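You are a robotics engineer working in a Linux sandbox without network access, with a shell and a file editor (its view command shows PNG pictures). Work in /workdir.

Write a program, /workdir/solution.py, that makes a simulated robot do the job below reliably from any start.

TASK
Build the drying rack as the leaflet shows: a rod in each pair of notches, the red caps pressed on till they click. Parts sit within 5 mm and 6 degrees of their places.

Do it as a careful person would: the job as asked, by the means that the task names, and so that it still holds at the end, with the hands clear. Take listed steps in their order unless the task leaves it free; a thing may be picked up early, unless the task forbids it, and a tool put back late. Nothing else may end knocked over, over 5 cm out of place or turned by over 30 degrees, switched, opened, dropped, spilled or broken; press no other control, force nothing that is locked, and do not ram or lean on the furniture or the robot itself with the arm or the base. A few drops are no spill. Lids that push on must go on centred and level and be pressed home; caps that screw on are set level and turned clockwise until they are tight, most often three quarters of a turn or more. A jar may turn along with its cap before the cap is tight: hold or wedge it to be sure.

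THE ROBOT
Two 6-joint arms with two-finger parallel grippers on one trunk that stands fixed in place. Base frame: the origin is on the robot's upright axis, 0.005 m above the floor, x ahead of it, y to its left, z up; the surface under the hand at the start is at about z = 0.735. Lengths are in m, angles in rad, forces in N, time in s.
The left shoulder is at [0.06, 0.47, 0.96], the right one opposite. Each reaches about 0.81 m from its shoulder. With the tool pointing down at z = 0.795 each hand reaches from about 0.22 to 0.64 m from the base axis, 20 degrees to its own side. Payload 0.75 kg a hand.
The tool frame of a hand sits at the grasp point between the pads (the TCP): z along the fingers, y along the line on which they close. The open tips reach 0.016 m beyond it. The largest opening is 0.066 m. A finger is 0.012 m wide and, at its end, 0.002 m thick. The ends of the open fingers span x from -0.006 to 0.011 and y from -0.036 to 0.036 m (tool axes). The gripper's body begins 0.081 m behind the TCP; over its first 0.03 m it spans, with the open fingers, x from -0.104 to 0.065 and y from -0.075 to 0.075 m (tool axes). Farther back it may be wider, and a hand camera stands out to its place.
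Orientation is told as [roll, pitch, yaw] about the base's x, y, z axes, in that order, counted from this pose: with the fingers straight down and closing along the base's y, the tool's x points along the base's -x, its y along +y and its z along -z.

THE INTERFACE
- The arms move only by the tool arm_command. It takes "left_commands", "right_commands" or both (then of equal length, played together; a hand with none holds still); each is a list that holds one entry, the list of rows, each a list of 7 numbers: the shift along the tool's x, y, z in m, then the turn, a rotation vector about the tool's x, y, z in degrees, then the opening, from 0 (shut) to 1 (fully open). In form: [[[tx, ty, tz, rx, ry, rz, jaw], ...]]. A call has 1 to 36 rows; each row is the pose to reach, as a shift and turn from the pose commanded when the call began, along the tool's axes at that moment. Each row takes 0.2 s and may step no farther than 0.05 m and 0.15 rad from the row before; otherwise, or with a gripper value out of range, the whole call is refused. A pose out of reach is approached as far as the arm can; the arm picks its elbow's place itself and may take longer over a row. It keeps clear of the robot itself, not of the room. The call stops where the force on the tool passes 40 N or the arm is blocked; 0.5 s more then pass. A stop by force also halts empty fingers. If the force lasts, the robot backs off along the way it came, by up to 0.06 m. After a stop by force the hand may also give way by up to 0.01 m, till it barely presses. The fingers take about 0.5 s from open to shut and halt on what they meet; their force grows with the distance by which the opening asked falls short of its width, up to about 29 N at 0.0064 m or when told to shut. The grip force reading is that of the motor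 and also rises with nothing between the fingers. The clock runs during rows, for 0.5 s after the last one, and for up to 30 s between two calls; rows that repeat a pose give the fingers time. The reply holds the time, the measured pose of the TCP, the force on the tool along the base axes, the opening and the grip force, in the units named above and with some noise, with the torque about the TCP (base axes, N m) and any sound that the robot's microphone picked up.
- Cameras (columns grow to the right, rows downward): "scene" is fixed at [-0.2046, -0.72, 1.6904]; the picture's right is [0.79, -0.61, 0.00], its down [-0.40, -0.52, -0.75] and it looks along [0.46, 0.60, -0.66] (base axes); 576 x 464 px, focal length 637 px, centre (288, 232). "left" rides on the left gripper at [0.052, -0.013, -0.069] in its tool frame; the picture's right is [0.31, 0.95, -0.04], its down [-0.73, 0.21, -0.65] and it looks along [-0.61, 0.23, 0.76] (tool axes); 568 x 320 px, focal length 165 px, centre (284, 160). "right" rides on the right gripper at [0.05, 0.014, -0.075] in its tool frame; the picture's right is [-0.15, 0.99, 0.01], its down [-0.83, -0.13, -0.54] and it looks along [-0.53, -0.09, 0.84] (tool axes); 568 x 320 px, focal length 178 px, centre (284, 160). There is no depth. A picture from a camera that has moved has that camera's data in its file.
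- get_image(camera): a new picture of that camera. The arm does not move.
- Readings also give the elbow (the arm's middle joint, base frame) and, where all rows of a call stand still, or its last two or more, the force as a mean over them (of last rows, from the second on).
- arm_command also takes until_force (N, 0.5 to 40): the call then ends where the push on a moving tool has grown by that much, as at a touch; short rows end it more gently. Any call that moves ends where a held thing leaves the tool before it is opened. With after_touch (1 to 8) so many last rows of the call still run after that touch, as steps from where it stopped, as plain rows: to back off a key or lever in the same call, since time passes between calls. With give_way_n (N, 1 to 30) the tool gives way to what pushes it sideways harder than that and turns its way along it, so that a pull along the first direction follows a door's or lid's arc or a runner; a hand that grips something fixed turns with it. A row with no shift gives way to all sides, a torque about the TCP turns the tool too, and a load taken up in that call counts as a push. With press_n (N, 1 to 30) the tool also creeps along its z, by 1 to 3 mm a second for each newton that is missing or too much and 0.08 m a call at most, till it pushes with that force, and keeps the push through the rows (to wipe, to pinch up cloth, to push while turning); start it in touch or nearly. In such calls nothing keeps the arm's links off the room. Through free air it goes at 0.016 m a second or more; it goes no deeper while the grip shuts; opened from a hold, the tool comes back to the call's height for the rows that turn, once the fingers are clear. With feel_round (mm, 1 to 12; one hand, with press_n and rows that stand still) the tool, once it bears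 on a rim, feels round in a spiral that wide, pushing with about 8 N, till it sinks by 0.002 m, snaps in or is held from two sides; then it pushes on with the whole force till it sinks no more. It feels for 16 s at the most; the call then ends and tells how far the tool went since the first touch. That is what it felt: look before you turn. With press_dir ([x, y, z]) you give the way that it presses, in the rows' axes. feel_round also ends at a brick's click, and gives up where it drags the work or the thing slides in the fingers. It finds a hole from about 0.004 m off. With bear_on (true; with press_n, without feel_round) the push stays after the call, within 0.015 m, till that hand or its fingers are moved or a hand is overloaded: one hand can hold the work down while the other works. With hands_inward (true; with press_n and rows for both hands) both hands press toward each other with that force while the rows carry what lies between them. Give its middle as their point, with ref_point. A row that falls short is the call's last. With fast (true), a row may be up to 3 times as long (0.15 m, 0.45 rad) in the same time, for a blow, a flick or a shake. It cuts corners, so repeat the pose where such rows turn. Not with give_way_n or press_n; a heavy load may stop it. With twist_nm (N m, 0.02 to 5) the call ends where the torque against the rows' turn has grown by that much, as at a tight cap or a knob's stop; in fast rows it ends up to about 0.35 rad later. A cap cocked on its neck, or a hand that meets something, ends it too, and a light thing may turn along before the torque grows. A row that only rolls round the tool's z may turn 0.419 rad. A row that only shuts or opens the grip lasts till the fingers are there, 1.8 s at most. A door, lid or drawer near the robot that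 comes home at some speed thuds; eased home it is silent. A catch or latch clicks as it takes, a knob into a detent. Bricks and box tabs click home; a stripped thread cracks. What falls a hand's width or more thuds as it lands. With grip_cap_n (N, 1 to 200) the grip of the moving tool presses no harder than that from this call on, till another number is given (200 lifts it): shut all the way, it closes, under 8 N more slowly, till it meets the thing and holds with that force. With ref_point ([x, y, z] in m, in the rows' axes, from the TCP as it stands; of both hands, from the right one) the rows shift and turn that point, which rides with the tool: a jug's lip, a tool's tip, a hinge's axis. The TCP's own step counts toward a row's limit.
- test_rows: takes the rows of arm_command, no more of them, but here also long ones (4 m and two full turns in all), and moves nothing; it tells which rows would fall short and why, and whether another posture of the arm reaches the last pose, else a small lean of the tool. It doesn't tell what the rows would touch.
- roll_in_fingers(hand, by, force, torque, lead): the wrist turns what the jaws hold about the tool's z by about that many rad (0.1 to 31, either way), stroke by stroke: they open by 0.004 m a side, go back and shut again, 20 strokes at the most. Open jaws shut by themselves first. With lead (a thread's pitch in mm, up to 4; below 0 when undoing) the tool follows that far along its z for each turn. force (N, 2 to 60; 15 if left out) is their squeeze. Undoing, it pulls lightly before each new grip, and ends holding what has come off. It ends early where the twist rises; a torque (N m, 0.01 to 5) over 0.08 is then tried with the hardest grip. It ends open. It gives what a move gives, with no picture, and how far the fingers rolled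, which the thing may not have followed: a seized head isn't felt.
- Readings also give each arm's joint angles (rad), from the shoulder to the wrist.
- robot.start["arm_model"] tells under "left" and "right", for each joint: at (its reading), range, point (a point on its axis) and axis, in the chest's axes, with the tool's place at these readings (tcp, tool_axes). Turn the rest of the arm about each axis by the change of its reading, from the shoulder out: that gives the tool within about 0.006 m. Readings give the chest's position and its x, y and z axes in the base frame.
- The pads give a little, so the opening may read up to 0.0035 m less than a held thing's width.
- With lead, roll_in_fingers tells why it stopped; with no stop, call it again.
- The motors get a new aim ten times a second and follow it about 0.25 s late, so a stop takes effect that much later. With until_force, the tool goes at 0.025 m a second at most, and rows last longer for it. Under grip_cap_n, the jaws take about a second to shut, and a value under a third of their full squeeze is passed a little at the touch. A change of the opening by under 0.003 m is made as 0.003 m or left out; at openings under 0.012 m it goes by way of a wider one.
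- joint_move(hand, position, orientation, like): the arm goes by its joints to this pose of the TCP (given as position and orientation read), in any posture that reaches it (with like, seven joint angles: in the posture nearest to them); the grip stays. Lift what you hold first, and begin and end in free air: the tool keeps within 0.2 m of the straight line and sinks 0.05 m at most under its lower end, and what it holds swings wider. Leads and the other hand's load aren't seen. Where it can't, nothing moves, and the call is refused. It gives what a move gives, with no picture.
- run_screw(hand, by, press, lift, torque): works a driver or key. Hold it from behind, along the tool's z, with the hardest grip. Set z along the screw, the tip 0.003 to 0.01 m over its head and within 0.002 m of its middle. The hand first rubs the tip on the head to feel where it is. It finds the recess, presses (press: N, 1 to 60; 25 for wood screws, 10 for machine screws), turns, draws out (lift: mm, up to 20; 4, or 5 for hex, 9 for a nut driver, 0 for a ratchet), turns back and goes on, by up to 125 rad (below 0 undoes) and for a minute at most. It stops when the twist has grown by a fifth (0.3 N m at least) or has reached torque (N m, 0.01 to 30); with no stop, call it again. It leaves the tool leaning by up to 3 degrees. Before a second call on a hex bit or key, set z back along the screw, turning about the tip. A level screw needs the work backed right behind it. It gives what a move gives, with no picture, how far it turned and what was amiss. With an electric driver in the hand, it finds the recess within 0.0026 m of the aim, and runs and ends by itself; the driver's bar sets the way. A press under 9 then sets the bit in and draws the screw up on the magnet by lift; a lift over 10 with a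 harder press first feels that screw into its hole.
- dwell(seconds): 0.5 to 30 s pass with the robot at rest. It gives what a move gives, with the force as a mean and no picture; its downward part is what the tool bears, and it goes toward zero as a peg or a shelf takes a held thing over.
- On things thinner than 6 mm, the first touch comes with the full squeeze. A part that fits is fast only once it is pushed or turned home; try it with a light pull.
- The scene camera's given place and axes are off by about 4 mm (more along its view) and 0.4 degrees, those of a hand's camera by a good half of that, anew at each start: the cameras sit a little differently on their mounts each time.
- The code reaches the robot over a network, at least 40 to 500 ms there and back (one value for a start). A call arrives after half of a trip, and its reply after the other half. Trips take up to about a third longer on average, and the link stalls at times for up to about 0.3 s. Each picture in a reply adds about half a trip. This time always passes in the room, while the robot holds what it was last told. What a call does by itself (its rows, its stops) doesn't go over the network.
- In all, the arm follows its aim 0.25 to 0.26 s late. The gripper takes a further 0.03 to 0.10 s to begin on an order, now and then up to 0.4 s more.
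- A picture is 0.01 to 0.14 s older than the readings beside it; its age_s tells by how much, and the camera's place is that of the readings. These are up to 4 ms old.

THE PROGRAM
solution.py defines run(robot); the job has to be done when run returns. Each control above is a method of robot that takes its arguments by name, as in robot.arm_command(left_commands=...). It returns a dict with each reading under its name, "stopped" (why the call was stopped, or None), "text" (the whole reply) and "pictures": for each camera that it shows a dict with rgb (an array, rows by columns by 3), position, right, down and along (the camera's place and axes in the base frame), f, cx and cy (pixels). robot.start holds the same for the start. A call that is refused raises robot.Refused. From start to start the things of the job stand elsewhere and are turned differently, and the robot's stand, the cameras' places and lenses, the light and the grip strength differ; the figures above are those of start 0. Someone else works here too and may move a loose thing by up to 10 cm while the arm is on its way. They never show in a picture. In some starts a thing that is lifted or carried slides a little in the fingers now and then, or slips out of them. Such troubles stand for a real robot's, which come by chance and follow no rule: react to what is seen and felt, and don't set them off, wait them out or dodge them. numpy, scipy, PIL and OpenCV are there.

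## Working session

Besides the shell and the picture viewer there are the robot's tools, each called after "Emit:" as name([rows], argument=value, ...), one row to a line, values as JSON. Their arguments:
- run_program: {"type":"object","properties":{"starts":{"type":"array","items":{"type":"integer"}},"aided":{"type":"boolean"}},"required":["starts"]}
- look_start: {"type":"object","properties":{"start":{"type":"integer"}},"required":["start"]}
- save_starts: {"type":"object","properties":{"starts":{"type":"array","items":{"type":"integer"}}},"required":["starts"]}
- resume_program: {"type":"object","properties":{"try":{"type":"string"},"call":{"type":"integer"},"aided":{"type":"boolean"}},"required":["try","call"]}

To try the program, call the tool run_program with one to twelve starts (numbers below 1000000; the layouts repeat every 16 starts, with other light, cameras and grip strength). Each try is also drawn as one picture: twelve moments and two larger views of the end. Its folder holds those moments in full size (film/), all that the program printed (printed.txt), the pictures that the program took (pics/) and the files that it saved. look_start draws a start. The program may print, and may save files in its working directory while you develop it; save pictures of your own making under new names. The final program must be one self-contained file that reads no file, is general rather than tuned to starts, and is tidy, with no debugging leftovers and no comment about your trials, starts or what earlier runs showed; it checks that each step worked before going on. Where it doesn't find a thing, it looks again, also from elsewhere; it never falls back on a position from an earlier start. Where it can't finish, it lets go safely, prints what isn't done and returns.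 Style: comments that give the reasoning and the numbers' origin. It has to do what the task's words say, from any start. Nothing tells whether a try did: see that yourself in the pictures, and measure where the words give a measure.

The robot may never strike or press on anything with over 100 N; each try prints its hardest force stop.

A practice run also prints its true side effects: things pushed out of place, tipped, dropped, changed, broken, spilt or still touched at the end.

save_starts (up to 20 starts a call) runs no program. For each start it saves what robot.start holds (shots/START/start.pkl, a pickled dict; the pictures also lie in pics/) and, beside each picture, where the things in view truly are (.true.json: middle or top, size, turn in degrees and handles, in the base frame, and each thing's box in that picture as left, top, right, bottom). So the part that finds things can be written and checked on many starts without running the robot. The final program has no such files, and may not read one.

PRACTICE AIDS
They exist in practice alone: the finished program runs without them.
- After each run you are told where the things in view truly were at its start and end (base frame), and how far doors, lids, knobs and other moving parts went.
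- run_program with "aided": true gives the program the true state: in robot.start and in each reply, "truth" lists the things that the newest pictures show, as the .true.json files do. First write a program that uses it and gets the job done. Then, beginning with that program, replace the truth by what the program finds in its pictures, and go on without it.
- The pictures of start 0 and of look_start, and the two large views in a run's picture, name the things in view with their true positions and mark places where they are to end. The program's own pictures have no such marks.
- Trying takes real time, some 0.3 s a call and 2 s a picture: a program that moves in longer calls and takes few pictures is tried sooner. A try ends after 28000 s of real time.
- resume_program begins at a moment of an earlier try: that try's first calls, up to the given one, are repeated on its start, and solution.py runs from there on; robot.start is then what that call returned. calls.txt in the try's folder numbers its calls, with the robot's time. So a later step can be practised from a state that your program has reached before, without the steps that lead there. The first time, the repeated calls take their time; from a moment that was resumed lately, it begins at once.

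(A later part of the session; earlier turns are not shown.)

```bash
cd /workdir && cat src/j_*.py src/k_*.py
```

```text
# ---------------------------------------------------------------- handling

class Hands:
    """Takes parts up, passes them over and sets them in, with a look before and after each move that matters."""

    NEAR = 0.023  # back from the grip by this much, the fingertips are just clear of a part

    def __init__(self, belief, arms, eyes):
        self.belief, self.arms, self.eyes = belief, arms, eyes

    def holds(self, hand):
        return self.belief.opening[hand] > 0.004

    def check_hold(self, hand, part):
        if not self.holds(hand):
            raise Setback("the %s has left the %s hand" % (part.kind, hand))

    def back_off(self, hand, opening):
        """Opens just enough, and leaves along the fingers."""
        self.arms.ease(hand)
        self.arms.grip(hand, opening)
        self.belief.loosen(hand)
        T = self.belief.where(hand)
        for back in (self.NEAR, STANDOFF):
            self.arms.step(hand, T @ pose(-back * EZ), 0)

    def let_go(self, part, grips, parent, T, sigma):
        """The part is booked to its new place first, so that it isn't taken for lost if the hand snags on leaving."""
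        hand = part.parent
        self.belief.put(part, parent, T, sigma)
        self.belief.bound_for[hand] = []
        self.back_off(hand, grips.opening)

    def take(self, hand, part, grips, hold):
        """Closes a hand on a part that lies somewhere or is held out by the other hand."""
        belief, arms = self.belief, self.arms

        def tool(back):
            return belief.where(part) @ hold @ pose(-back * EZ)

        def pinches():
            return pinch_gap(belief, grips, part, belief.where(hand)[None])[0] < 2.5 * MM

        wide = Room(belief, hand).gaps(inverse(hand, tool(STANDOFF)), Arms.FULL_OPENING)[0] > 0.012
        arms.grip(hand, Arms.FULL_OPENING if wide else grips.opening)
        arms.travel(hand, tool(STANDOFF))
        belief.unsettle(part)
        for _ in range(2):
            if self.eyes.look(hand, [part]).get(part, 0) < Eyes.TRUSTED:
                raise Setback("the %s isn't where it was seen" % part.kind, part)
            arms.grip(hand, grips.opening)
            arms.settle(hand, tool(self.NEAR), 1.3 * MM, [PAD], 4)
        try:
            arms.step(hand, tool(0.006))  # the rest of the way slowly: a tray's rim may be in it
            arms.settle(hand, tool(0), MM, [PAD], 3)
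            for rise in (MM, 2 * MM, 3 * MM):
                if pinches():
                    arms.step(hand, shifted(tool(0), rise * EZ))
            if pinches() or arms.off(hand, tool(0), [PAD]) > 3 * MM:
                raise Setback("the fingers don't get round the %s" % part.kind)
            arms.grip(hand, 0)
            # On a full grip the pads give by 1 to 2 mm, on a bare edge by more. The task allows for up to 3.5 mm.
            if not -0.5 * MM < grips.width - belief.opening[hand] < np.clip(len(part.snags), 2.4, 4) * MM:
                raise Setback("the fingers haven't closed squarely on the %s" % part.kind, part)
        except Setback:
            part.snags.append(tool(0))
            arms.trim[hand] *= 0.3  # what was learnt against an obstacle is wrong
            self.back_off(hand, grips.opening)
            raise
        part.snags.clear()
        # Closing has centred the part and squared it between the pads.
        slip = gap(pose(PAD), inv(belief.where(hand)) @ tool(0) @ pose(PAD)) * (1, 0, 1, 0, 1, 0)
        T = belief.where(hand) @ advanced(pose(PAD), slip) @ pose(-PAD) @ inv(hold)
        belief.put(part, hand, T, spread((1.5, 0.8, 1.5), (0.6, 1.2, 0.6)), belief.where(hand))

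    def pick(self, hand, part, grips, hold):
        if part.parent == "table":
            part.origin = self.belief.berth(part)
        self.eyes.stand_aside(OTHER[hand])
        self.take(hand, part, grips, hold)
        T = self.belief.where(hand)
        for by in way_out(self.belief, part):
            self.arms.step(hand, shifted(T, by))
        self.check_hold(hand, part)

    def lay_down(self, part, grips):
        """Lowers a held part until something bears it, and only then lets go."""
        belief, arms, hand = self.belief, self.arms, part.parent
        T = resting_place(belief, grips, part)
        tool = T @ inv(part.local)
        self.eyes.stand_aside(OTHER[hand])
        arms.travel(hand, shifted(tool, 0.05 * EZ))
        arms.settle(hand, shifted(tool, 0.025 * EZ), 1.5 * MM)
        height, push = np.inf, 0
        while push < 4:
            height, before = belief.where(hand)[2, 3] - tool[2, 3], height
            push += 2 * (before - height < 1.5 * MM)
            arms.step(hand, shifted(tool, (height - 4 * MM) * EZ), push)
        self.let_go(part, grips, "table", T, spread(4, 3))

    def pass_over(self, part, grips, offer, hold):
        giver = part.parent
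        self.eyes.stand_aside(OTHER[giver])
        self.arms.travel(giver, offer)
        self.check_hold(giver, part)
        self.belief.unsettle(part)
        for camera in ("scene", giver):
            self.eyes.look(camera, [part])
        self.take(OTHER[giver], part, grips, hold)
        self.back_off(giver, grips.opening + 0.008)

    def measure(self, part, seat, accuracy, cameras):
        """Looks, from more sides if need be, until it is known to within accuracy how a part stands to its seat."""
        belief, support = self.belief, {part: 0}
        mouths = np.c_[seat.points(belief), np.zeros(len(seat.mates))]
        around = [thing for thing in belief.on(belief.base) if apart(mouths, belief.balls(thing)) < 0.015]
        things = [thing for thing in dict.fromkeys([belief.base, *around, *seat.bearers]) if thing is not part] + [part]
        for views_left in (3, 2, 1, 0):
            for camera in cameras:
                for thing, value in self.eyes.look(camera, things).items():
                    support[thing] = max(value, support.get(thing, 0))
            lift = np.clip(seat.misfit(belief, part)[0].mean(), 0, seat.hover)
            doubts = [(*np.linalg.eigh(belief.uncertainty(part, bearer, point)), point)
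                      for bearer, point in zip(seat.bearers, seat.points(belief, min(lift, seat.ledges[0])))]
            variances, axes, worst = max(doubts, key=lambda doubt: doubt[0][2])
            # A bearer may be covered by now, or half in shadow, but it mustn't be plainly absent.
            unseen = [part] * int(support[part] < Eyes.TRUSTED) + [b for b in seat.bearers if support.get(b, 1) < 0.25]
            if not views_left or not unseen and variances[2] < (accuracy * (1.6 - 0.2 * views_left)) ** 2:
                break
            spots = np.r_[seat.points(belief, seat.ledges[0] if part.kind == "post" else min(lift, seat.ledges[0])),
                          [worst] * (len(doubts) - 1) or np.zeros((0, 3))]
            points = np.r_[(spots + np.linspace(-0.01, 0.03, 5)[:, None, None] * EZ).reshape(-1, 3),
                           belief.landmarks(part)[::3]]
            cameras = []
            for hand in self.eyes.free_hands(worst):
                if self.eyes.vantage(hand, points, things, 0.11, lambda q, sight: -0.3 * abs(sight @ axes[:, 2])):
                    cameras = [hand]
                    break
        if unseen:
            raise Setback("the %s isn't where it should be" % unseen[0].kind, unseen[0])

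    def sink(self, hand, part, seat, tool):
        """Lowers a part in short steps until it goes no farther: gently on a ledge or at home, firmly in between."""
        belief, push = self.belief, 0.0
        height = seat.misfit(belief, part)[0].mean()
        for _ in range(45):
            most = seat.force if 2 * MM < height < seat.ledges[-1] - 3 * MM else min(seat.force, 3)
            stride = np.clip(abs(height - np.r_[seat.ledges, 0]).min() - 2 * MM, 3 * MM, 14 * MM)
            self.arms.step(hand, tool(height - stride), min(push, most))
            self.check_hold(hand, part)
            height, before = seat.misfit(belief, part)[0].mean(), height
            if height < (seat.rest or -5 * MM):
                break
            if before - height > 1.5 * MM:
                push *= 0.6 if height > 0.012 else 1
            elif push >= most:
                break
            else:
                push = 1.7 * push + 1.5

    def fit(self, part, grips, seat, like):
        """Carries a held part to its seat, lines it up by the pictures, pushes it home and lets go."""
        belief, arms, hand = self.belief, self.arms, part.parent
        miss = np.zeros(3)

        def tool(lift):
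            return shifted(seat.pose(belief, lift, like), miss) @ inv(part.local)

        def line_up(lift):
            mouths = apply(inv(tool(lift)), seat.points(belief, lift))
            arms.settle(hand, tool(lift), 0.4 * seat.leeway, mouths)

        self.eyes.stand_aside(OTHER[hand])
        arms.travel(hand, tool(seat.hover))
        way_down = np.array([tool(seat.hover / 2), tool(0), tool(0) @ pose(-STANDOFF * EZ)])
        belief.bound_for[hand] = inverse(hand, way_down)
        for thing in {part, belief.base, *seat.bearers}:
            belief.unsettle(thing)
        self.measure(part, seat, 0.35 * seat.leeway, ("scene", hand))
        lift = seat.ledges[0] + 0.005
        for attempt in range(6):
            line_up(lift)
            belief.unsettle(part, 0.3)
            self.measure(part, seat, 0.3 * seat.leeway, HANDS)
            line_up(lift)
            self.sink(hand, part, seat, tool)
            if seat.rest and arms.clicks > seat.clicks:
                break
            arms.ease(hand)
            for thing in {part, belief.base, *seat.bearers}:
                belief.unsettle(thing, 0.4)
            self.measure(part, seat, 1.5 * MM, HANDS)
            heights, aside, _ = seat.misfit(belief, part)
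            # An end that is held a little high settles by itself, and far down a guide there's only the right way.
            down = heights.min() < seat.rest + 2.5 * MM and heights.max() < seat.rest + 4.5 * MM
            if down and aside < 3 * MM + 0.03 * seat.ledges[-1]:
                break
            # What the pictures get wrong they get wrong again, so each new try is aimed a little differently.
            miss = np.r_[DICE.normal(size=2), 0] * 0.3 * MM * attempt
            lift = 0.005 + min(seat.ledges[seat.ledges > heights.max() - 0.006], default=seat.ledges[0])
            if heights.max() < seat.ledges[-1] - 0.03 and aside < 5 * MM:
                lift = heights.max() + 0.01
            arms.step(hand, shifted(belief.where(hand), (lift - heights.min()) * EZ), 0)
        else:
            raise Setback("the %s doesn't go in" % part.kind)
        # Let go of, it settles; which way round it lies makes no difference from here on.
        slide = (belief.where(part) - seat.pose(belief))[:3, 3] * (0.5, 0.5, 0)
        seat.part = part
        self.let_go(part, grips, belief.base, shifted(seat.pose(belief, 0.3 * seat.rest), slide), spread(0.8, 0.3))

    def press(self, part, seat, hand, touch):
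        """Presses a cap with the fingertips, harder and harder until it clicks. The pads would slip on it.

        The tips stand 9 mm apart, just within its flat top: on a single point the post would lean away.
        """
        belief, arms = self.belief, self.arms

        def tool(height):
            return pose(np.r_[belief.middle(part)[:2], height]) @ touch

        def level():
            return belief.where(hand)[2, 3] - touch[2, 3]

        self.eyes.stand_aside(OTHER[hand])
        arms.travel(hand, tool(seat.pose(belief, seat.hover)[2, 3]))
        belief.unsettle(part, 0.7)
        for _ in range(2):
            if self.eyes.look(hand, [belief.base, part]).get(part, 1) < 0.33:
                raise Setback("the cap isn't on its post", part)
            arms.grip(hand, 0.009 * belief.scale)
            arms.settle(hand, tool(belief.where(part)[2, 3] + 0.006), 1.5 * MM, [TIPS.mean(0)], 3)
        # The task tells of 5 to 25 N. The reading has the joints' friction in it, and at 40 N the arm stops by itself.
        for push in (0, 1, 2, 4, 8, 13, 17, 20, 23, 26, 29, 32, 35):
            arms.step(hand, tool(level() - 2.5 * MM), push)
            slid_off = level() < seat.pose(belief)[2, 3] - 0.005
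            hard = norm(arms.reply[hand + "_wrist_force"]) > 34 + 2 * seat.setbacks
            if arms.clicks > seat.clicks or slid_off or hard:
                break
        arms.ease(hand)
        arms.step(hand, tool(level() + 0.035), 0)
        arms.grip(hand, Arms.FULL_OPENING)
        for thing in belief.on(belief.base):  # the posts have play in their sockets, and may lean anew
            belief.unsettle(thing, 0.7)


# ---------------------------------------------------------------- the job

class Job:
    def __init__(self, robot):
        self.belief = Belief()
        self.arms = Arms(robot, self.belief)
        self.eyes = Eyes(robot, self.belief, self.arms)
        self.hands = Hands(self.belief, self.arms, self.eyes)
        self.steps = rack(self.belief)
        self.seats = [seat for step in self.steps for seat in step]
        self.grips = {}
        self.troubles = Setback, robot.Refused, np.linalg.LinAlgError

    def survey(self):
        belief = self.belief
        self.eyes.calibrate()
        self.eyes.seek(LOOSE, 4)
        self.grips = {kind: Grips(belief, kind) for kind in LOOSE}

    def next_seat(self):
        """Each step is gone through twice: a hand may have brushed a neighbour, and later it can't be mended."""
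        for step in self.steps:
            seat = min(step, key=lambda seat: (seat.checks, seat.part is None, -seat.pose(self.belief)[0, 3]))
            if seat.checks < 2:
                return seat
        return None

    def choose(self, seat):
        """A loose part for the seat: the one in hand, else the nearest, and after setbacks the others in turn."""
        belief = self.belief
        seated = [other.part for other in self.seats]
        loose = [part for part in belief.known() if part.kind == seat.kind and part not in seated]
        if not loose:
            self.eyes.overview()
            self.eyes.seek([seat.kind], 16)
            raise Setback("a %s had to be searched for" % seat.kind)
        loose.sort(key=lambda part: min(norm(belief.middle(part) - shoulder) for shoulder in SHOULDER.values()))
        return next((part for part in loose if part.parent != "table"), loose[seat.setbacks // 2 % len(loose)])

    def empty_hands(self, but=None):
        for hand in HANDS:
            for part in self.belief.on(hand):
                if part is not but:
                    self.hands.lay_down(part, self.grips[part.kind])

    def start_afresh(self, part):
        """Lays a held part down and finds it anew, in case it isn't the way round that it seemed to be."""
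        self.hands.lay_down(part, self.grips[part.kind])
        self.forget(part)
        self.eyes.overview()
        self.eyes.seek([part.kind], 4)

    def bring(self, part, seat):
        # A cap is too small for two hands, and lies too low to be taken from the side, as a far post asks.
        # So it may stop over on the teeth of the upper rails.
        stops = [Seat("cap", [(rail, (x, 0, TOOTH))]) for x in np.convolve(NOTCHES, (0.5, 0.5), "valid")
                 for rail in self.seats if part.kind == "cap" and rail.kind == "yellow rail"]
        grips = self.grips[part.kind]
        plan = Plan(self.belief, grips, part, seat, stops)
        for _ in range(10):
            if part.parent == "table" and part.kind == "cap":
                self.eyes.inspect(part)
            if part.parent not in HANDS:
                cost, hand, hold = plan.picking()
                if cost == np.inf:
                    break
                self.hands.pick(hand, part, grips, hold)
            cost, place, like = plan.setting()
            if plan.passing().min() < cost:
                self.hands.pass_over(part, grips, *plan.meeting())
            elif cost < np.inf:
                self.hands.fit(part, grips, place, like)
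            else:  # it has slid into a hold that leads nowhere
                self.hands.lay_down(part, grips)
            if seat.part:
                return
        raise Setback("no way to bring the %s to its place" % part.kind, part)

    def is_home(self, seat):
        """Whether the pictures show a part in its seat. One that seems not to be is given a second look."""
        for cameras in ((*HANDS, "scene"), ()):
            self.hands.measure(seat.part, seat, 1.2 * MM, cameras)
            if seat.holds_home(self.belief, seat.part):
                return True
            self.belief.unsettle(seat.part, 2)
        return False

    def fill(self, seat):
        """Does what is left to do for a seat, and checks it: by sight, or for a cap by its click."""
        belief, part = self.belief, seat.part or self.choose(seat)
        self.empty_hands(but=part)
        if part.parent is belief.base and seat.holds_home(belief, part):  # later pictures may have lifted a doubt
            seat.part = part
        if not seat.part:
            seat.clicks = self.arms.clicks
            self.bring(part, seat)
        elif seat.checks:
            belief.unsettle(part, 0.7)
        if seat.kind == "cap":
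            if self.arms.clicks == seat.clicks:
                self.hands.press(part, seat, *Plan(belief, self.grips["cap"], part, seat).pressing())
            if self.arms.clicks == seat.clicks:
                raise Setback("the cap didn't click", part)
        elif not self.is_home(seat):
            seat.part, seat.checks = None, 0
            raise Setback("the %s isn't home" % seat.kind, part)
        seat.checks += 1

    def forget(self, thing):
        thing.parent = None
        for seat in self.seats:
            if seat.part is thing or seat.part and None in seat.bearers:
                seat.part, seat.checks = None, 0

    def get_clear(self, hand):
        """After a setback: gives up a part that is gone, and moves off whatever the hand is close to."""
        belief, arms = self.belief, self.arms
        belief.bound_for[hand] = []
        for part in belief.on(hand):
            if not self.hands.holds(hand):
                self.forget(part)
        if hand in arms.astray:
            arms.anchor(hand)
        if not belief.on(hand) and not arms.jaws[hand]:
            arms.grip(hand, max(0.03, belief.opening[hand] + 0.01))
        room = Room(belief, hand)
        for _ in range(7):
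            T = belief.where(hand)
            ways = np.array([shifted(T, 0.02 * EZ)] + [T @ pose(-0.02 * EZ)] * (not belief.on(hand)))
            q = inverse(hand, shifted(ways, -belief[hand, "stand"]))
            if room.gaps(belief.posture(hand))[0] > 0.012 or not in_range(q, 0).any():
                break
            arms.step(hand, ways[(room.gaps(q) + in_range(q, 0)).argmax()], 0)

    def take_stock(self, suspects):
        """Checks everything in the scene camera, looks closely at what is in doubt, and searches for what is gone."""
        belief, eyes = self.belief, self.eyes
        for hand in HANDS:
            self.get_clear(hand)
        view = eyes.overview()
        belief.unsettle(belief.base, 3)
        if any(fit.support < eyes.TRUSTED for fit in eyes.study(view, [belief.base]).values()):
            eyes.find_base()
        fits = eyes.study(eyes.last["scene"], belief.known()[1:])
        for thing in {*suspects, *(thing for thing, fit in fits.items() if fit.share > 0.5 and fit.support < 0.35)}:
            # What bears other parts is covered and shaded by them, and they show that it is there.
            bears = any(seat.part and thing in seat.bearers for seat in self.seats)
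            if thing.parent in HANDS:
                belief.unsettle(thing, 3)
                if eyes.look(thing.parent, [thing]).get(thing, 0) < eyes.TRUSTED:
                    self.start_afresh(thing)
            elif thing.is_known and not eyes.confirm(thing, 0.25 if bears else 0.48):
                self.forget(thing)
        eyes.seek(LOOSE, 3)

    def work(self):
        """Fills seat after seat, and gives up only when one of them has brought a dozen setbacks."""
        seat, suspects = self.seats[0], None
        while seat.setbacks <= 12:
            try:
                if not self.grips:
                    self.survey()
                elif suspects is not None:
                    self.take_stock(suspects)
                    if seat.setbacks % 4 == 3:  # a fresh grip may help where trying again hasn't
                        for part in self.belief.on("left") + self.belief.on("right"):
                            self.start_afresh(part)
                while self.next_seat():
                    seat = self.next_seat()
                    self.fill(seat)
                    if not self.next_seat():
                        self.take_stock(())
                return
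            except self.troubles as error:
                print("Setback:", error.args[0])
                suspects = error.args[1:] if isinstance(error, Setback) else ()
                seat.setbacks += 1

    def leave(self):
        """Leaves nothing in the hands and both arms clear of the work, and tells what isn't done."""
        for _ in range(4):
            try:
                for hand in HANDS:
                    self.get_clear(hand)
                self.empty_hands()
                self.eyes.overview()
                break
            except self.troubles as error:
                print("Setback:", error.args[0])
        undone = [seat.kind for seat in self.seats if not seat.checks]
        for kind in dict.fromkeys(undone):
            print("Not done: %d of the %d %ss." % (undone.count(kind), KIT[kind], kind))
        if not undone:
            print("The rack is built, and all caps have clicked.")


def run(robot):
    job = Job(robot)
    try:
        job.work()
    finally:
        job.leave()
```

```bash
cd /workdir && cat t_cal2.py t_cast.py off.py lg dev/log.py; grep -n "PAINTS" -A8 src/c_parts.py | head -30
```

```text
from t_cast import *
import copy
def setup(d,bad):
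    fs=sorted((int(f.split('/')[-1].split('_')[0]),f.split('_')[-1][:-4],f) for f in glob.glob(d+'/pics/*.png'))
    sc=[i for i,f in enumerate(fs) if f[1]=='scene'];V=[View(c,pic(f)) for _,c,f in fs[sc[2]:sc[3]+1]]
    b,_=load(d,1);b.x*=0;b.P=np.diag(b.prior**2);b.base.parent=None;b.opening={h:.066 for h in HANDS}
    e=Eyes.__new__(Eyes);e.belief=b;find(b,V[0],'base',1)
    if not b.base.parent: v=V.pop(1);e.recall(v);find(b,v,'base',1)
    elif bad:   # a wrong first fit: along the scene camera's view
        k=b.slot['table'].start;b.x+=b.P[k]/b.P[k,k]*.035;b.P-=np.outer(b.P[k],b.P[k])/b.P[k,k]*.9
        b.base.local=shifted(b.base.local,np.array([0,.01,0]))
    now=dict(b.reading)
    for v in V[1:-1]:
        e.recall(v);e.study(v,[b.base]);b.read(v.camera,now[v.camera])
    return b,e,V,now
def one(b,e,V,now,pull):
    start=b.x/np.where(b.prior,b.prior,np.inf)**2
    for h in HANDS: start[b.slot[h,'play']]=0
    b.P=np.diag(b.prior**2);b.unsettle(b.base,4);S={}
    for v in V:
        e.recall(v);S[v]=sum(f.support for f in e.study(v,[b.base]).values())
        for h in HANDS: b.read(h,now[h])
    if pull: b.x=b.x-b.P@start
    return S
def rep(b,S):
    m=b.prior>0
    return 'l%.2f r%.2f min%.2f chi%3.0f z%.1f k%.3f mz%.0f,%.0f'%(*[np.mean([s for v,s in S.items() if v.camera==h]) for h in HANDS],min(S.values()),np.sum((b.x[m]/b.prior[m])**2),b.table*1000,b.scale,b['left','mount'][2]/MM,b['right','mount'][2]/MM)
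if __name__=='__main__':
  for d in sys.argv[2:]:
    d=rundir(d);b,e,V,now=setup(d,int(sys.argv[1]));t=time.time()
    S=one(b,e,V,now,0);o=d[-12:]+' '+rep(b,S)
    for i in range(3):
        S=one(b,e,sorted(V,key=lambda v:-S[v]),now,1)
        if i!=1:o+=' | '+rep(b,S)
    print(o,'%.0fs'%(time.time()-t),flush=True)
from off import *
import json
def pic(f):
    c=json.load(open(f[:-4]+'.json'));c['rgb']=cv2.imread(f)[:,:,::-1];return c
def dark(rgb):
    p=cv2.blur(rgb.astype(np.float32),(5,5)).reshape(-1,3);v=p.mean(1);m=(v>25)&(v<max(np.percentile(v,12),85))
    return np.median(np.log((p[m]+1)/(p[m,1:2]+1)),0)[[0,2]],m.mean()
if __name__=='__main__':
  R=[];seen=set()
  for d in sorted(glob.glob('runs/0*_start*')+glob.glob('shots/*')):
    s=d.split('start')[-1].split('/')[-1];fs=[sorted(glob.glob(d+'/pics/000_%s.png'%c)) for c in('scene','left','right')]
    if s in seen or not all(fs): continue
    seen.add(s)
    for c,f in zip('slr',fs): R.append((*dark(pic(f[0])['rgb'])[0],s,c,f[0]))
  for c in 'slr':
    a=np.array([r[:2] for r in R if r[3]==c]);print(c,len(a),'r/g',np.percentile(a[:,0],[0,5,50,95,100]),'b/g',np.percentile(a[:,1],[0,5,50,95,100]))
  T=[]
  for grp in ('s','lr'):
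    Q=[r for r in R if r[3] in grp];m=np.median([r[:2] for r in Q],0)
    for r in sorted(Q,key=lambda r:-norm(np.array(r[:2])-m))[:10]:
        T.append(label(cv2.resize(cv2.imread(r[4]),(400,270),interpolation=cv2.INTER_AREA),'%s%s %.2f %.2f'%(r[2],r[3],r[0],r[1])))
  cv2.imwrite('tmp/a.png',np.vstack([np.hstack(T[i:i+5]) for i in range(0,20,5)]))
import build
open('/workdir/lib.py','w').write(build.source([]))
import lib
from lib import *
from mont import mont
from tr import truth,start
import pickle,time,sys,glob
np.set_printoptions(precision=2,suppress=True,linewidth=200)
def rd(r,h): return pose(r[h+'_position'],Rotation.from_euler('xyz',r[h+'_orientation']).as_matrix()@np.diag([-1.,1,-1]))
def fresh(S):
    b=Belief();V={c:View(c,S['pictures'][c]) for c in('scene','left','right')}
    b.mount['scene']=V['scene'].given
    for h in HANDS:
        T=rd(S,h);b.mount[h]=inv(T)@V[h].given;b.read(h,inverse(h,T));b.opening[h]=S[h+'_opening'];b.limbs[h]=limbs(b.mount[h][:3,3])
    return b,V
def overlay(b,v,z=2,things=None,arms=False):
    im=cv2.resize(v.rgb[:,:,::-1],None,fx=z,fy=z,interpolation=cv2.INTER_CUBIC)
    for t in things or b.known():
        f=Fitter(b,v,t)
        if f.choose_visible():
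            for u in (f.samples()[0]+.5)*z-.5: cv2.circle(im,(int(round(u[0])),int(round(u[1]))),1 if z>3 else 0,(255,0,200),-1)
    if arms:
        C=b.camera(v.camera)[0]
        for h in HANDS:
            L=[shifted(T,b[h,'stand']) for T in forward(h,b.posture(h))]
            for l in b.limbs[h]:
                if h==v.camera and not l.finger: continue
                P=apply(inv(C)@l.frame(L,b.opening[h]),l.skin);P=P[P[:,2]>.005]
                if len(P)>2: cv2.polylines(im,[cv2.convexHull(((v.project(P)+.5)*z).astype(np.int32))],True,(0,255,0))
    return im
import zlib
_src=open('/workdir/dev/log.py').read();exec(_src[_src.index('def state'):_src.index('class Spy')])
def rundir(r):
    if '/' in str(r): return r
    a=str(r).split(':');return sorted(glob.glob('/workdir/runs/%s_start%s'%(('%03d'%int(a[0]),a[1]) if len(a)>1 else ('*',a[0]))))[-1]
def load(r,n):
    c,p,s=pickle.loads(zlib.decompress(open('%s/v%04d.pkl'%(rundir(r),n),'rb').read()))
    p['rgb']=cv2.imdecode(p['rgb'],1);b=Belief();restore(b,s);v=View(c,p);v.id=n
    return b,v
def label(im,t): cv2.putText(im,str(t),(5,18),0,.6,(0,255,0),2);return im
def job(r,c=None):
    f=sorted(glob.glob(rundir(r)+'/c[0-9]*.pkl'));f=f[-1] if c is None else [x for x in f if int(x[-9:-4])<=c][-1]
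    s=pickle.load(open(f,'rb'));j=Job.__new__(Job);b=j.belief=Belief();restore(b,s['b']);j.steps=rack(b);j.seats=sum(j.steps,[])
    for seat,(p,d,n) in zip(j.seats,s['seats']): seat.part,seat.checks=None if p is None else b.things[p],d
    j.grips={k:Grips(b,k) for k in list(KIT)[1:]}
    return j,b
#!/bin/bash
# lg RUN START from to [pattern to drop]
awk -v a=$3 -v b=$4 '{c=substr($0,2,4)+0} c>=a&&c<=b' $(printf 'runs/%03d_start%s/log.txt' $1 $2) | grep -vE "${5:-XXXX}" | sed 's/^\[ *\([0-9]*\) *[0-9]*\] */\1 /; s/ at\[.*x\[[^]]*\]$//; s/-0\.0\b/0/g; s/\b0\.0\b/0/g; s/\b0\././g; s/\(left\|right\) joints allow[^|]*|\?//' | cut -c1-170
import pickle as _pk, time as _tm, copy as _cp, sys as _sys
np.set_printoptions(precision=2, suppress=True, linewidth=200)
class _D: pass
D = _D(); D.n = 0; D.calls = []; D.t = 0; D.f = open('log.txt', 'w'); D.t0 = _tm.time(); D.c = 0
def L(*a):
    print('[%4d %5.0f]' % (D.c, D.t), *a, file=D.f, flush=True)
def state(b):
    ix = {t: i for i, t in enumerate(b.things)}
    return dict(x=b.x.copy(), P=b.P.copy(), reading=dict(b.reading), opening=dict(b.opening), mount=dict(b.mount), leaflet=b.leaflet,
                things=[(ix.get(t.parent, t.parent), t.local, {k: v for k, v in vars(t).items() if k not in ('parent', 'local')}) for t in b.things],
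                extra={k: v for k, v in vars(b).items() if k in ('trays',)})
def restore(b, s):
    b.x, b.P, b.leaflet = s['x'].copy(), s['P'].copy(), s['leaflet']
    b.reading, b.opening, b.mount = dict(s['reading']), dict(s['opening']), dict(s['mount'])
    vars(b).update(s.get('extra', {}))
    for h in HANDS: b.limbs[h] = limbs(b.mount[h][:3, 3])
    for t, (p, l, e) in zip(b.things, s['things']):
        t.parent, t.local = b.things[p] if isinstance(p, int) else p, l
        vars(t).update(e)
class Spy:
    def __init__(s, r): s.r = r; s.start = r.start; s.Refused = r.Refused
    def __getattr__(s, name):
        def f(**k):
            r = getattr(s.r, name)(**k); D.c += 1
            if name == 'get_image':
                p = r['pictures'][k['camera']]; D.pic = {a: p[a] for a in p.keys()}
            elif 't' in r:
                D.t = r['t']
                if r['stopped'] or 'reach' in r['text'] or any(w in r['text'] for w in ('sound', 'click', 'thud', 'hear', 'microph')) or 'press_n' in k or 'short' in r['text']:
                    L('TEXT', name, ' | '.join(l for l in r['text'].split('\n') if not l.startswith(('left_', 'right_', 'chest', 't:')))[:500])
            return r
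        return f
_snap = Eyes.snap
def snap(self, camera):
    v = _snap(self, camera); D.n += 1; v.id = D.n
    p = dict(D.pic); p['rgb'] = cv2.imencode('.png', np.array(p['rgb']))[1]
    import zlib
    open('v%04d.pkl' % D.n, 'wb').write(zlib.compress(_pk.dumps((camera, p, state(self.belief))), 1))
    return v
Eyes.snap = snap
_study = Eyes.study
def study(self, view, things):
    b = self.belief
    before = {t: b.relative(view.camera, t)[0] for t in things}
    fits = _study(self, view, things)
    o = ''
    for t, f in fits.items():
        g = gap(before[t], b.relative(view.camera, t)[0])
        o += ' %s%d %.2f/%d(%.1f,%.1f)' % (t.kind[:4], b.things.index(t), f.support, f.length, norm(g[:3]) / MM, norm(g[3:]) / DEG)
    L('  see v%d %s' % (getattr(view, 'id', 0), view.camera), o)
    return fits
Eyes.study = study
_send = Arms.send
def send(self, hand, poses, **o):
    try: _send(self, hand, poses, **o)
    finally:
        r = self.reply
        D.calls.append((hand, _sys._getframe(2).f_code.co_name, len(poses), inverse(hand, poses[-1]), self.belief.reading[hand].copy(), self.trim[hand].copy(), list(r[hand + '_wrist_force']) + list(r[hand + '_moment']), D.t, D.c, r[hand + '_opening']))
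Arms.send = send
def finish():
    _pk.dump(D.calls, open('calls.pkl', 'wb')); print('calls', D.c, 't', D.t, 'wall %.0f' % (_tm.time() - D.t0), 'cpu %.0f' % _tm.process_time(), 'pics', D.n, 'MB', __import__('resource').getrusage(0).ru_maxrss // 1000)
def wrap_(cls, name, before=None, after=None):
    f = getattr(cls, name)
    def g(self, *a, **k):
        if before: before(self, *a, **k)
        try: r = f(self, *a, **k)
        except Setback as e:
            if not hasattr(e, 'logged'): e.logged = 1; L('SETBACK in', name, e.args[0])
            raise
        if after: after(r, self, *a, **k)
        return r
    setattr(cls, name, g)
def nm(b, t): return '%s%d' % (t.kind[:4], b.things.index(t))
def descr(H): return 'at%s z%s x%s' % ((apply(H, [PAD])[0] / MM).round().astype(int), H[:3, 2].round(1), H[:3, 0].round(1))
def f1(v): return '[' + ' '.join('%.1f' % x for x in np.ravel(v)) + ']'
def _stepped(r, s, hand, T, push=None):
    L('    step', hand[0], 'z%.1f' % ((s.belief.where(hand)[2, 3] - s.belief.table) / MM), 'off', f1(gap(s.belief.where(hand), T) / spread(1, 1)), '' if push is None else 'push %.1f' % push, 'F', f1(s.reply[hand + '_wrist_force']), 'o%.1f' % (s.belief.opening[hand] / MM))
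wrap_(Arms, 'step', None, _stepped)
wrap_(Arms, 'travel', None, lambda r, s, hand, T: L('   travel', hand[0], _sys._getframe(2).f_code.co_name, f1(T[:3, 3] * 100), 'q', f1(s.belief.reading[hand]), 'off %.1f' % (norm(gap(s.belief.where(hand), T)[:3]) / MM)))
wrap_(Hands, 'take', lambda s, hand, part, grips, hold: L(' TAKE', hand, nm(s.belief, part), descr(hold), 'toolz', f1((s.belief.where(part) @ hold)[:3, 2])),
      lambda r, s, hand, part, grips, hold: L('  took o%.1f' % (s.belief.opening[hand] / MM), 'grip', s.arms.reply[hand + '_grip_force']))
wrap_(Hands, 'fit', lambda s, part, grips, seat, like: L(' FIT', part.parent, nm(s.belief, part)))
wrap_(Hands, 'press', lambda s, part, seat, hand, touch: L(' PRESS', hand, descr(touch)))
def _measured(r, s, part, seat, *a):
    b = s.belief; h, aside, turn = seat.misfit(b, part)
    L('  measured', nm(b, part), 'h', f1(h / MM), 'aside %.1f turn %.1f' % (aside / MM, turn / DEG), 'sd', f1([np.sqrt(np.diag(b.uncertainty(part, m, p))) / MM for m, p in zip(seat.bearers, seat.points(b, seat.ledges[0]))]), descr(inv(part.local)) if part.parent in HANDS else '')
wrap_(Hands, 'measure', None, _measured)
wrap_(Eyes, 'seek', None, lambda r, s, kinds, n: L(' SEEK', n, 'missing', [t.kind for t in s.belief.on(None)]))
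_find = find
def find(b, view, kind, least):
    m = b.missing(kind); t = _tm.process_time(); r = _find(b, view, kind, least)
    if m: L('  find v%d' % getattr(view, 'id', 0), kind, ' '.join('%s%s z%s' % (nm(b, x), f1(b.middle(x) * 100), f1(b.where(x)[:3, 2])) for x in m if x.parent), 'left', f1([merit(f) for f in r[:3]]), '%.1fs' % (_tm.process_time() - t))
    return r
def _fill(j, seat):
    b = j.belief; ix = {t: i for i, t in enumerate(b.things)}; a = j.arms
    L('SEAT' if not seat.checks else 'recheck', j.seats.index(seat), seat.kind, f1(seat.pose(b)[:3, 3] * 100), 'base', f1(b.where(b.base)[:3, 3] / MM), '%.1f' % (heading(b.where(b.base)[:3, 0]) / DEG), 'scale %.4f' % b.scale)
    _pk.dump(dict(b=state(b), seats=[(ix.get(s.part), s.checks, s.setbacks) for s in j.seats], arms=(a.aim, a.jaws, a.trim, a.astray), clicks=a.clicks, c=D.c, n=D.n), open('c%05d.pkl' % D.c, 'wb'))
    if sum(s.checks > 0 for s in j.seats) >= STOP or sum(s.setbacks for s in j.seats) > MAXSET: raise StopIteration
wrap_(Job, 'fill', _fill)
wrap_(Job, 'take_stock', lambda j, s: L('STOCK'))
wrap_(Job, 'survey')
wrap_(Hands, 'lay_down', lambda s, part, g: L(' LAYDOWN', nm(s.belief, part)))
wrap_(Job, 'forget', lambda j, t: L(' FORGET', nm(j.belief, t)))
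STOP, MAXSET, RESUME = 99, 99, None
def run(robot):
    import traceback, base64, zlib
    robot = Spy(robot); j = Job(robot)
    if RESUME:
        s = _pk.loads(zlib.decompress(base64.b64decode(RESUME))); b = j.belief; restore(b, s['b']); a = j.arms
        a.aim, a.jaws, a.trim, a.astray = s['arms']; a.clicks = s.get('clicks', 0); D.c += s['c']; D.n = s['n']; a.take_in(robot.start)
        for seat, (p, d, n) in zip(j.seats, s['seats']): seat.part, seat.checks, seat.setbacks = None if p is None else b.things[p], d, 0
        j.grips = {kind: Grips(b, kind) for kind in list(KIT)[1:]}
    try:
        try: j.work()
        except StopIteration: pass
        L('LEAVE'); j.leave()
    except Exception: L(traceback.format_exc()); print(traceback.format_exc()[-700:])
    print('done', sum(s.checks > 0 for s in j.seats)); finish()
wrap_(Eyes, 'inspect', None, lambda r, s, cap: L('  INSPECTED', nm(s.belief, cap), 'z', f1(s.belief.where(cap)[:3, 2]), 'rims', None if cap.rims is None else f1([norm((p - s.belief.middle(cap))[:, :2]).min() / MM for p in cap.rims.reshape(-1, 17, 3)])))
12:PAINTS = {"wood": (32, 23, 0.14, 2, 0.1), "yellow": (48, 20, 0.28, 2, 0.1), "teal": (167, 48, 0.17, 2, 0.07),
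13-          "red": (5, 22, 0.38, 2, 0.04), "mint": (155, 85, -1, 0.42, 0.2), "white": (0, 200, -1, 0.35, 0.3)}
14-
15-
16-class Shape:
17-    """A part's edges (to fit pictures), solids (to hide what is behind) and balls (to keep clear of)."""
18-
19-    def __init__(self, paint, length, width, lying, is_round=False):
20-        self.paint, self.length, self.width, self.is_round = paint, length * MM, width * MM, is_round
--
29:        self.paints = np.r_[self.paints, [list(PAINTS).index(paint or self.paint)] * count]
30-        self.telling = np.r_[self.telling, [telling] * count]
31-        return self
32-
33-    def line(self, a, b, flank=0):
34-        """Edge samples some 2.5 mm apart: place, step along the edge, and the radius if it is a tube's flank."""
35-        a, b = np.array(a, float), np.array(b, float)
36-        n = int(np.clip(norm(b - a) / 2.5, 2, 60))
37-        rows = [[*(a + t * (b - a)), *((b - a) / n), flank] for t in (np.arange(n) + 0.5) / n]
```

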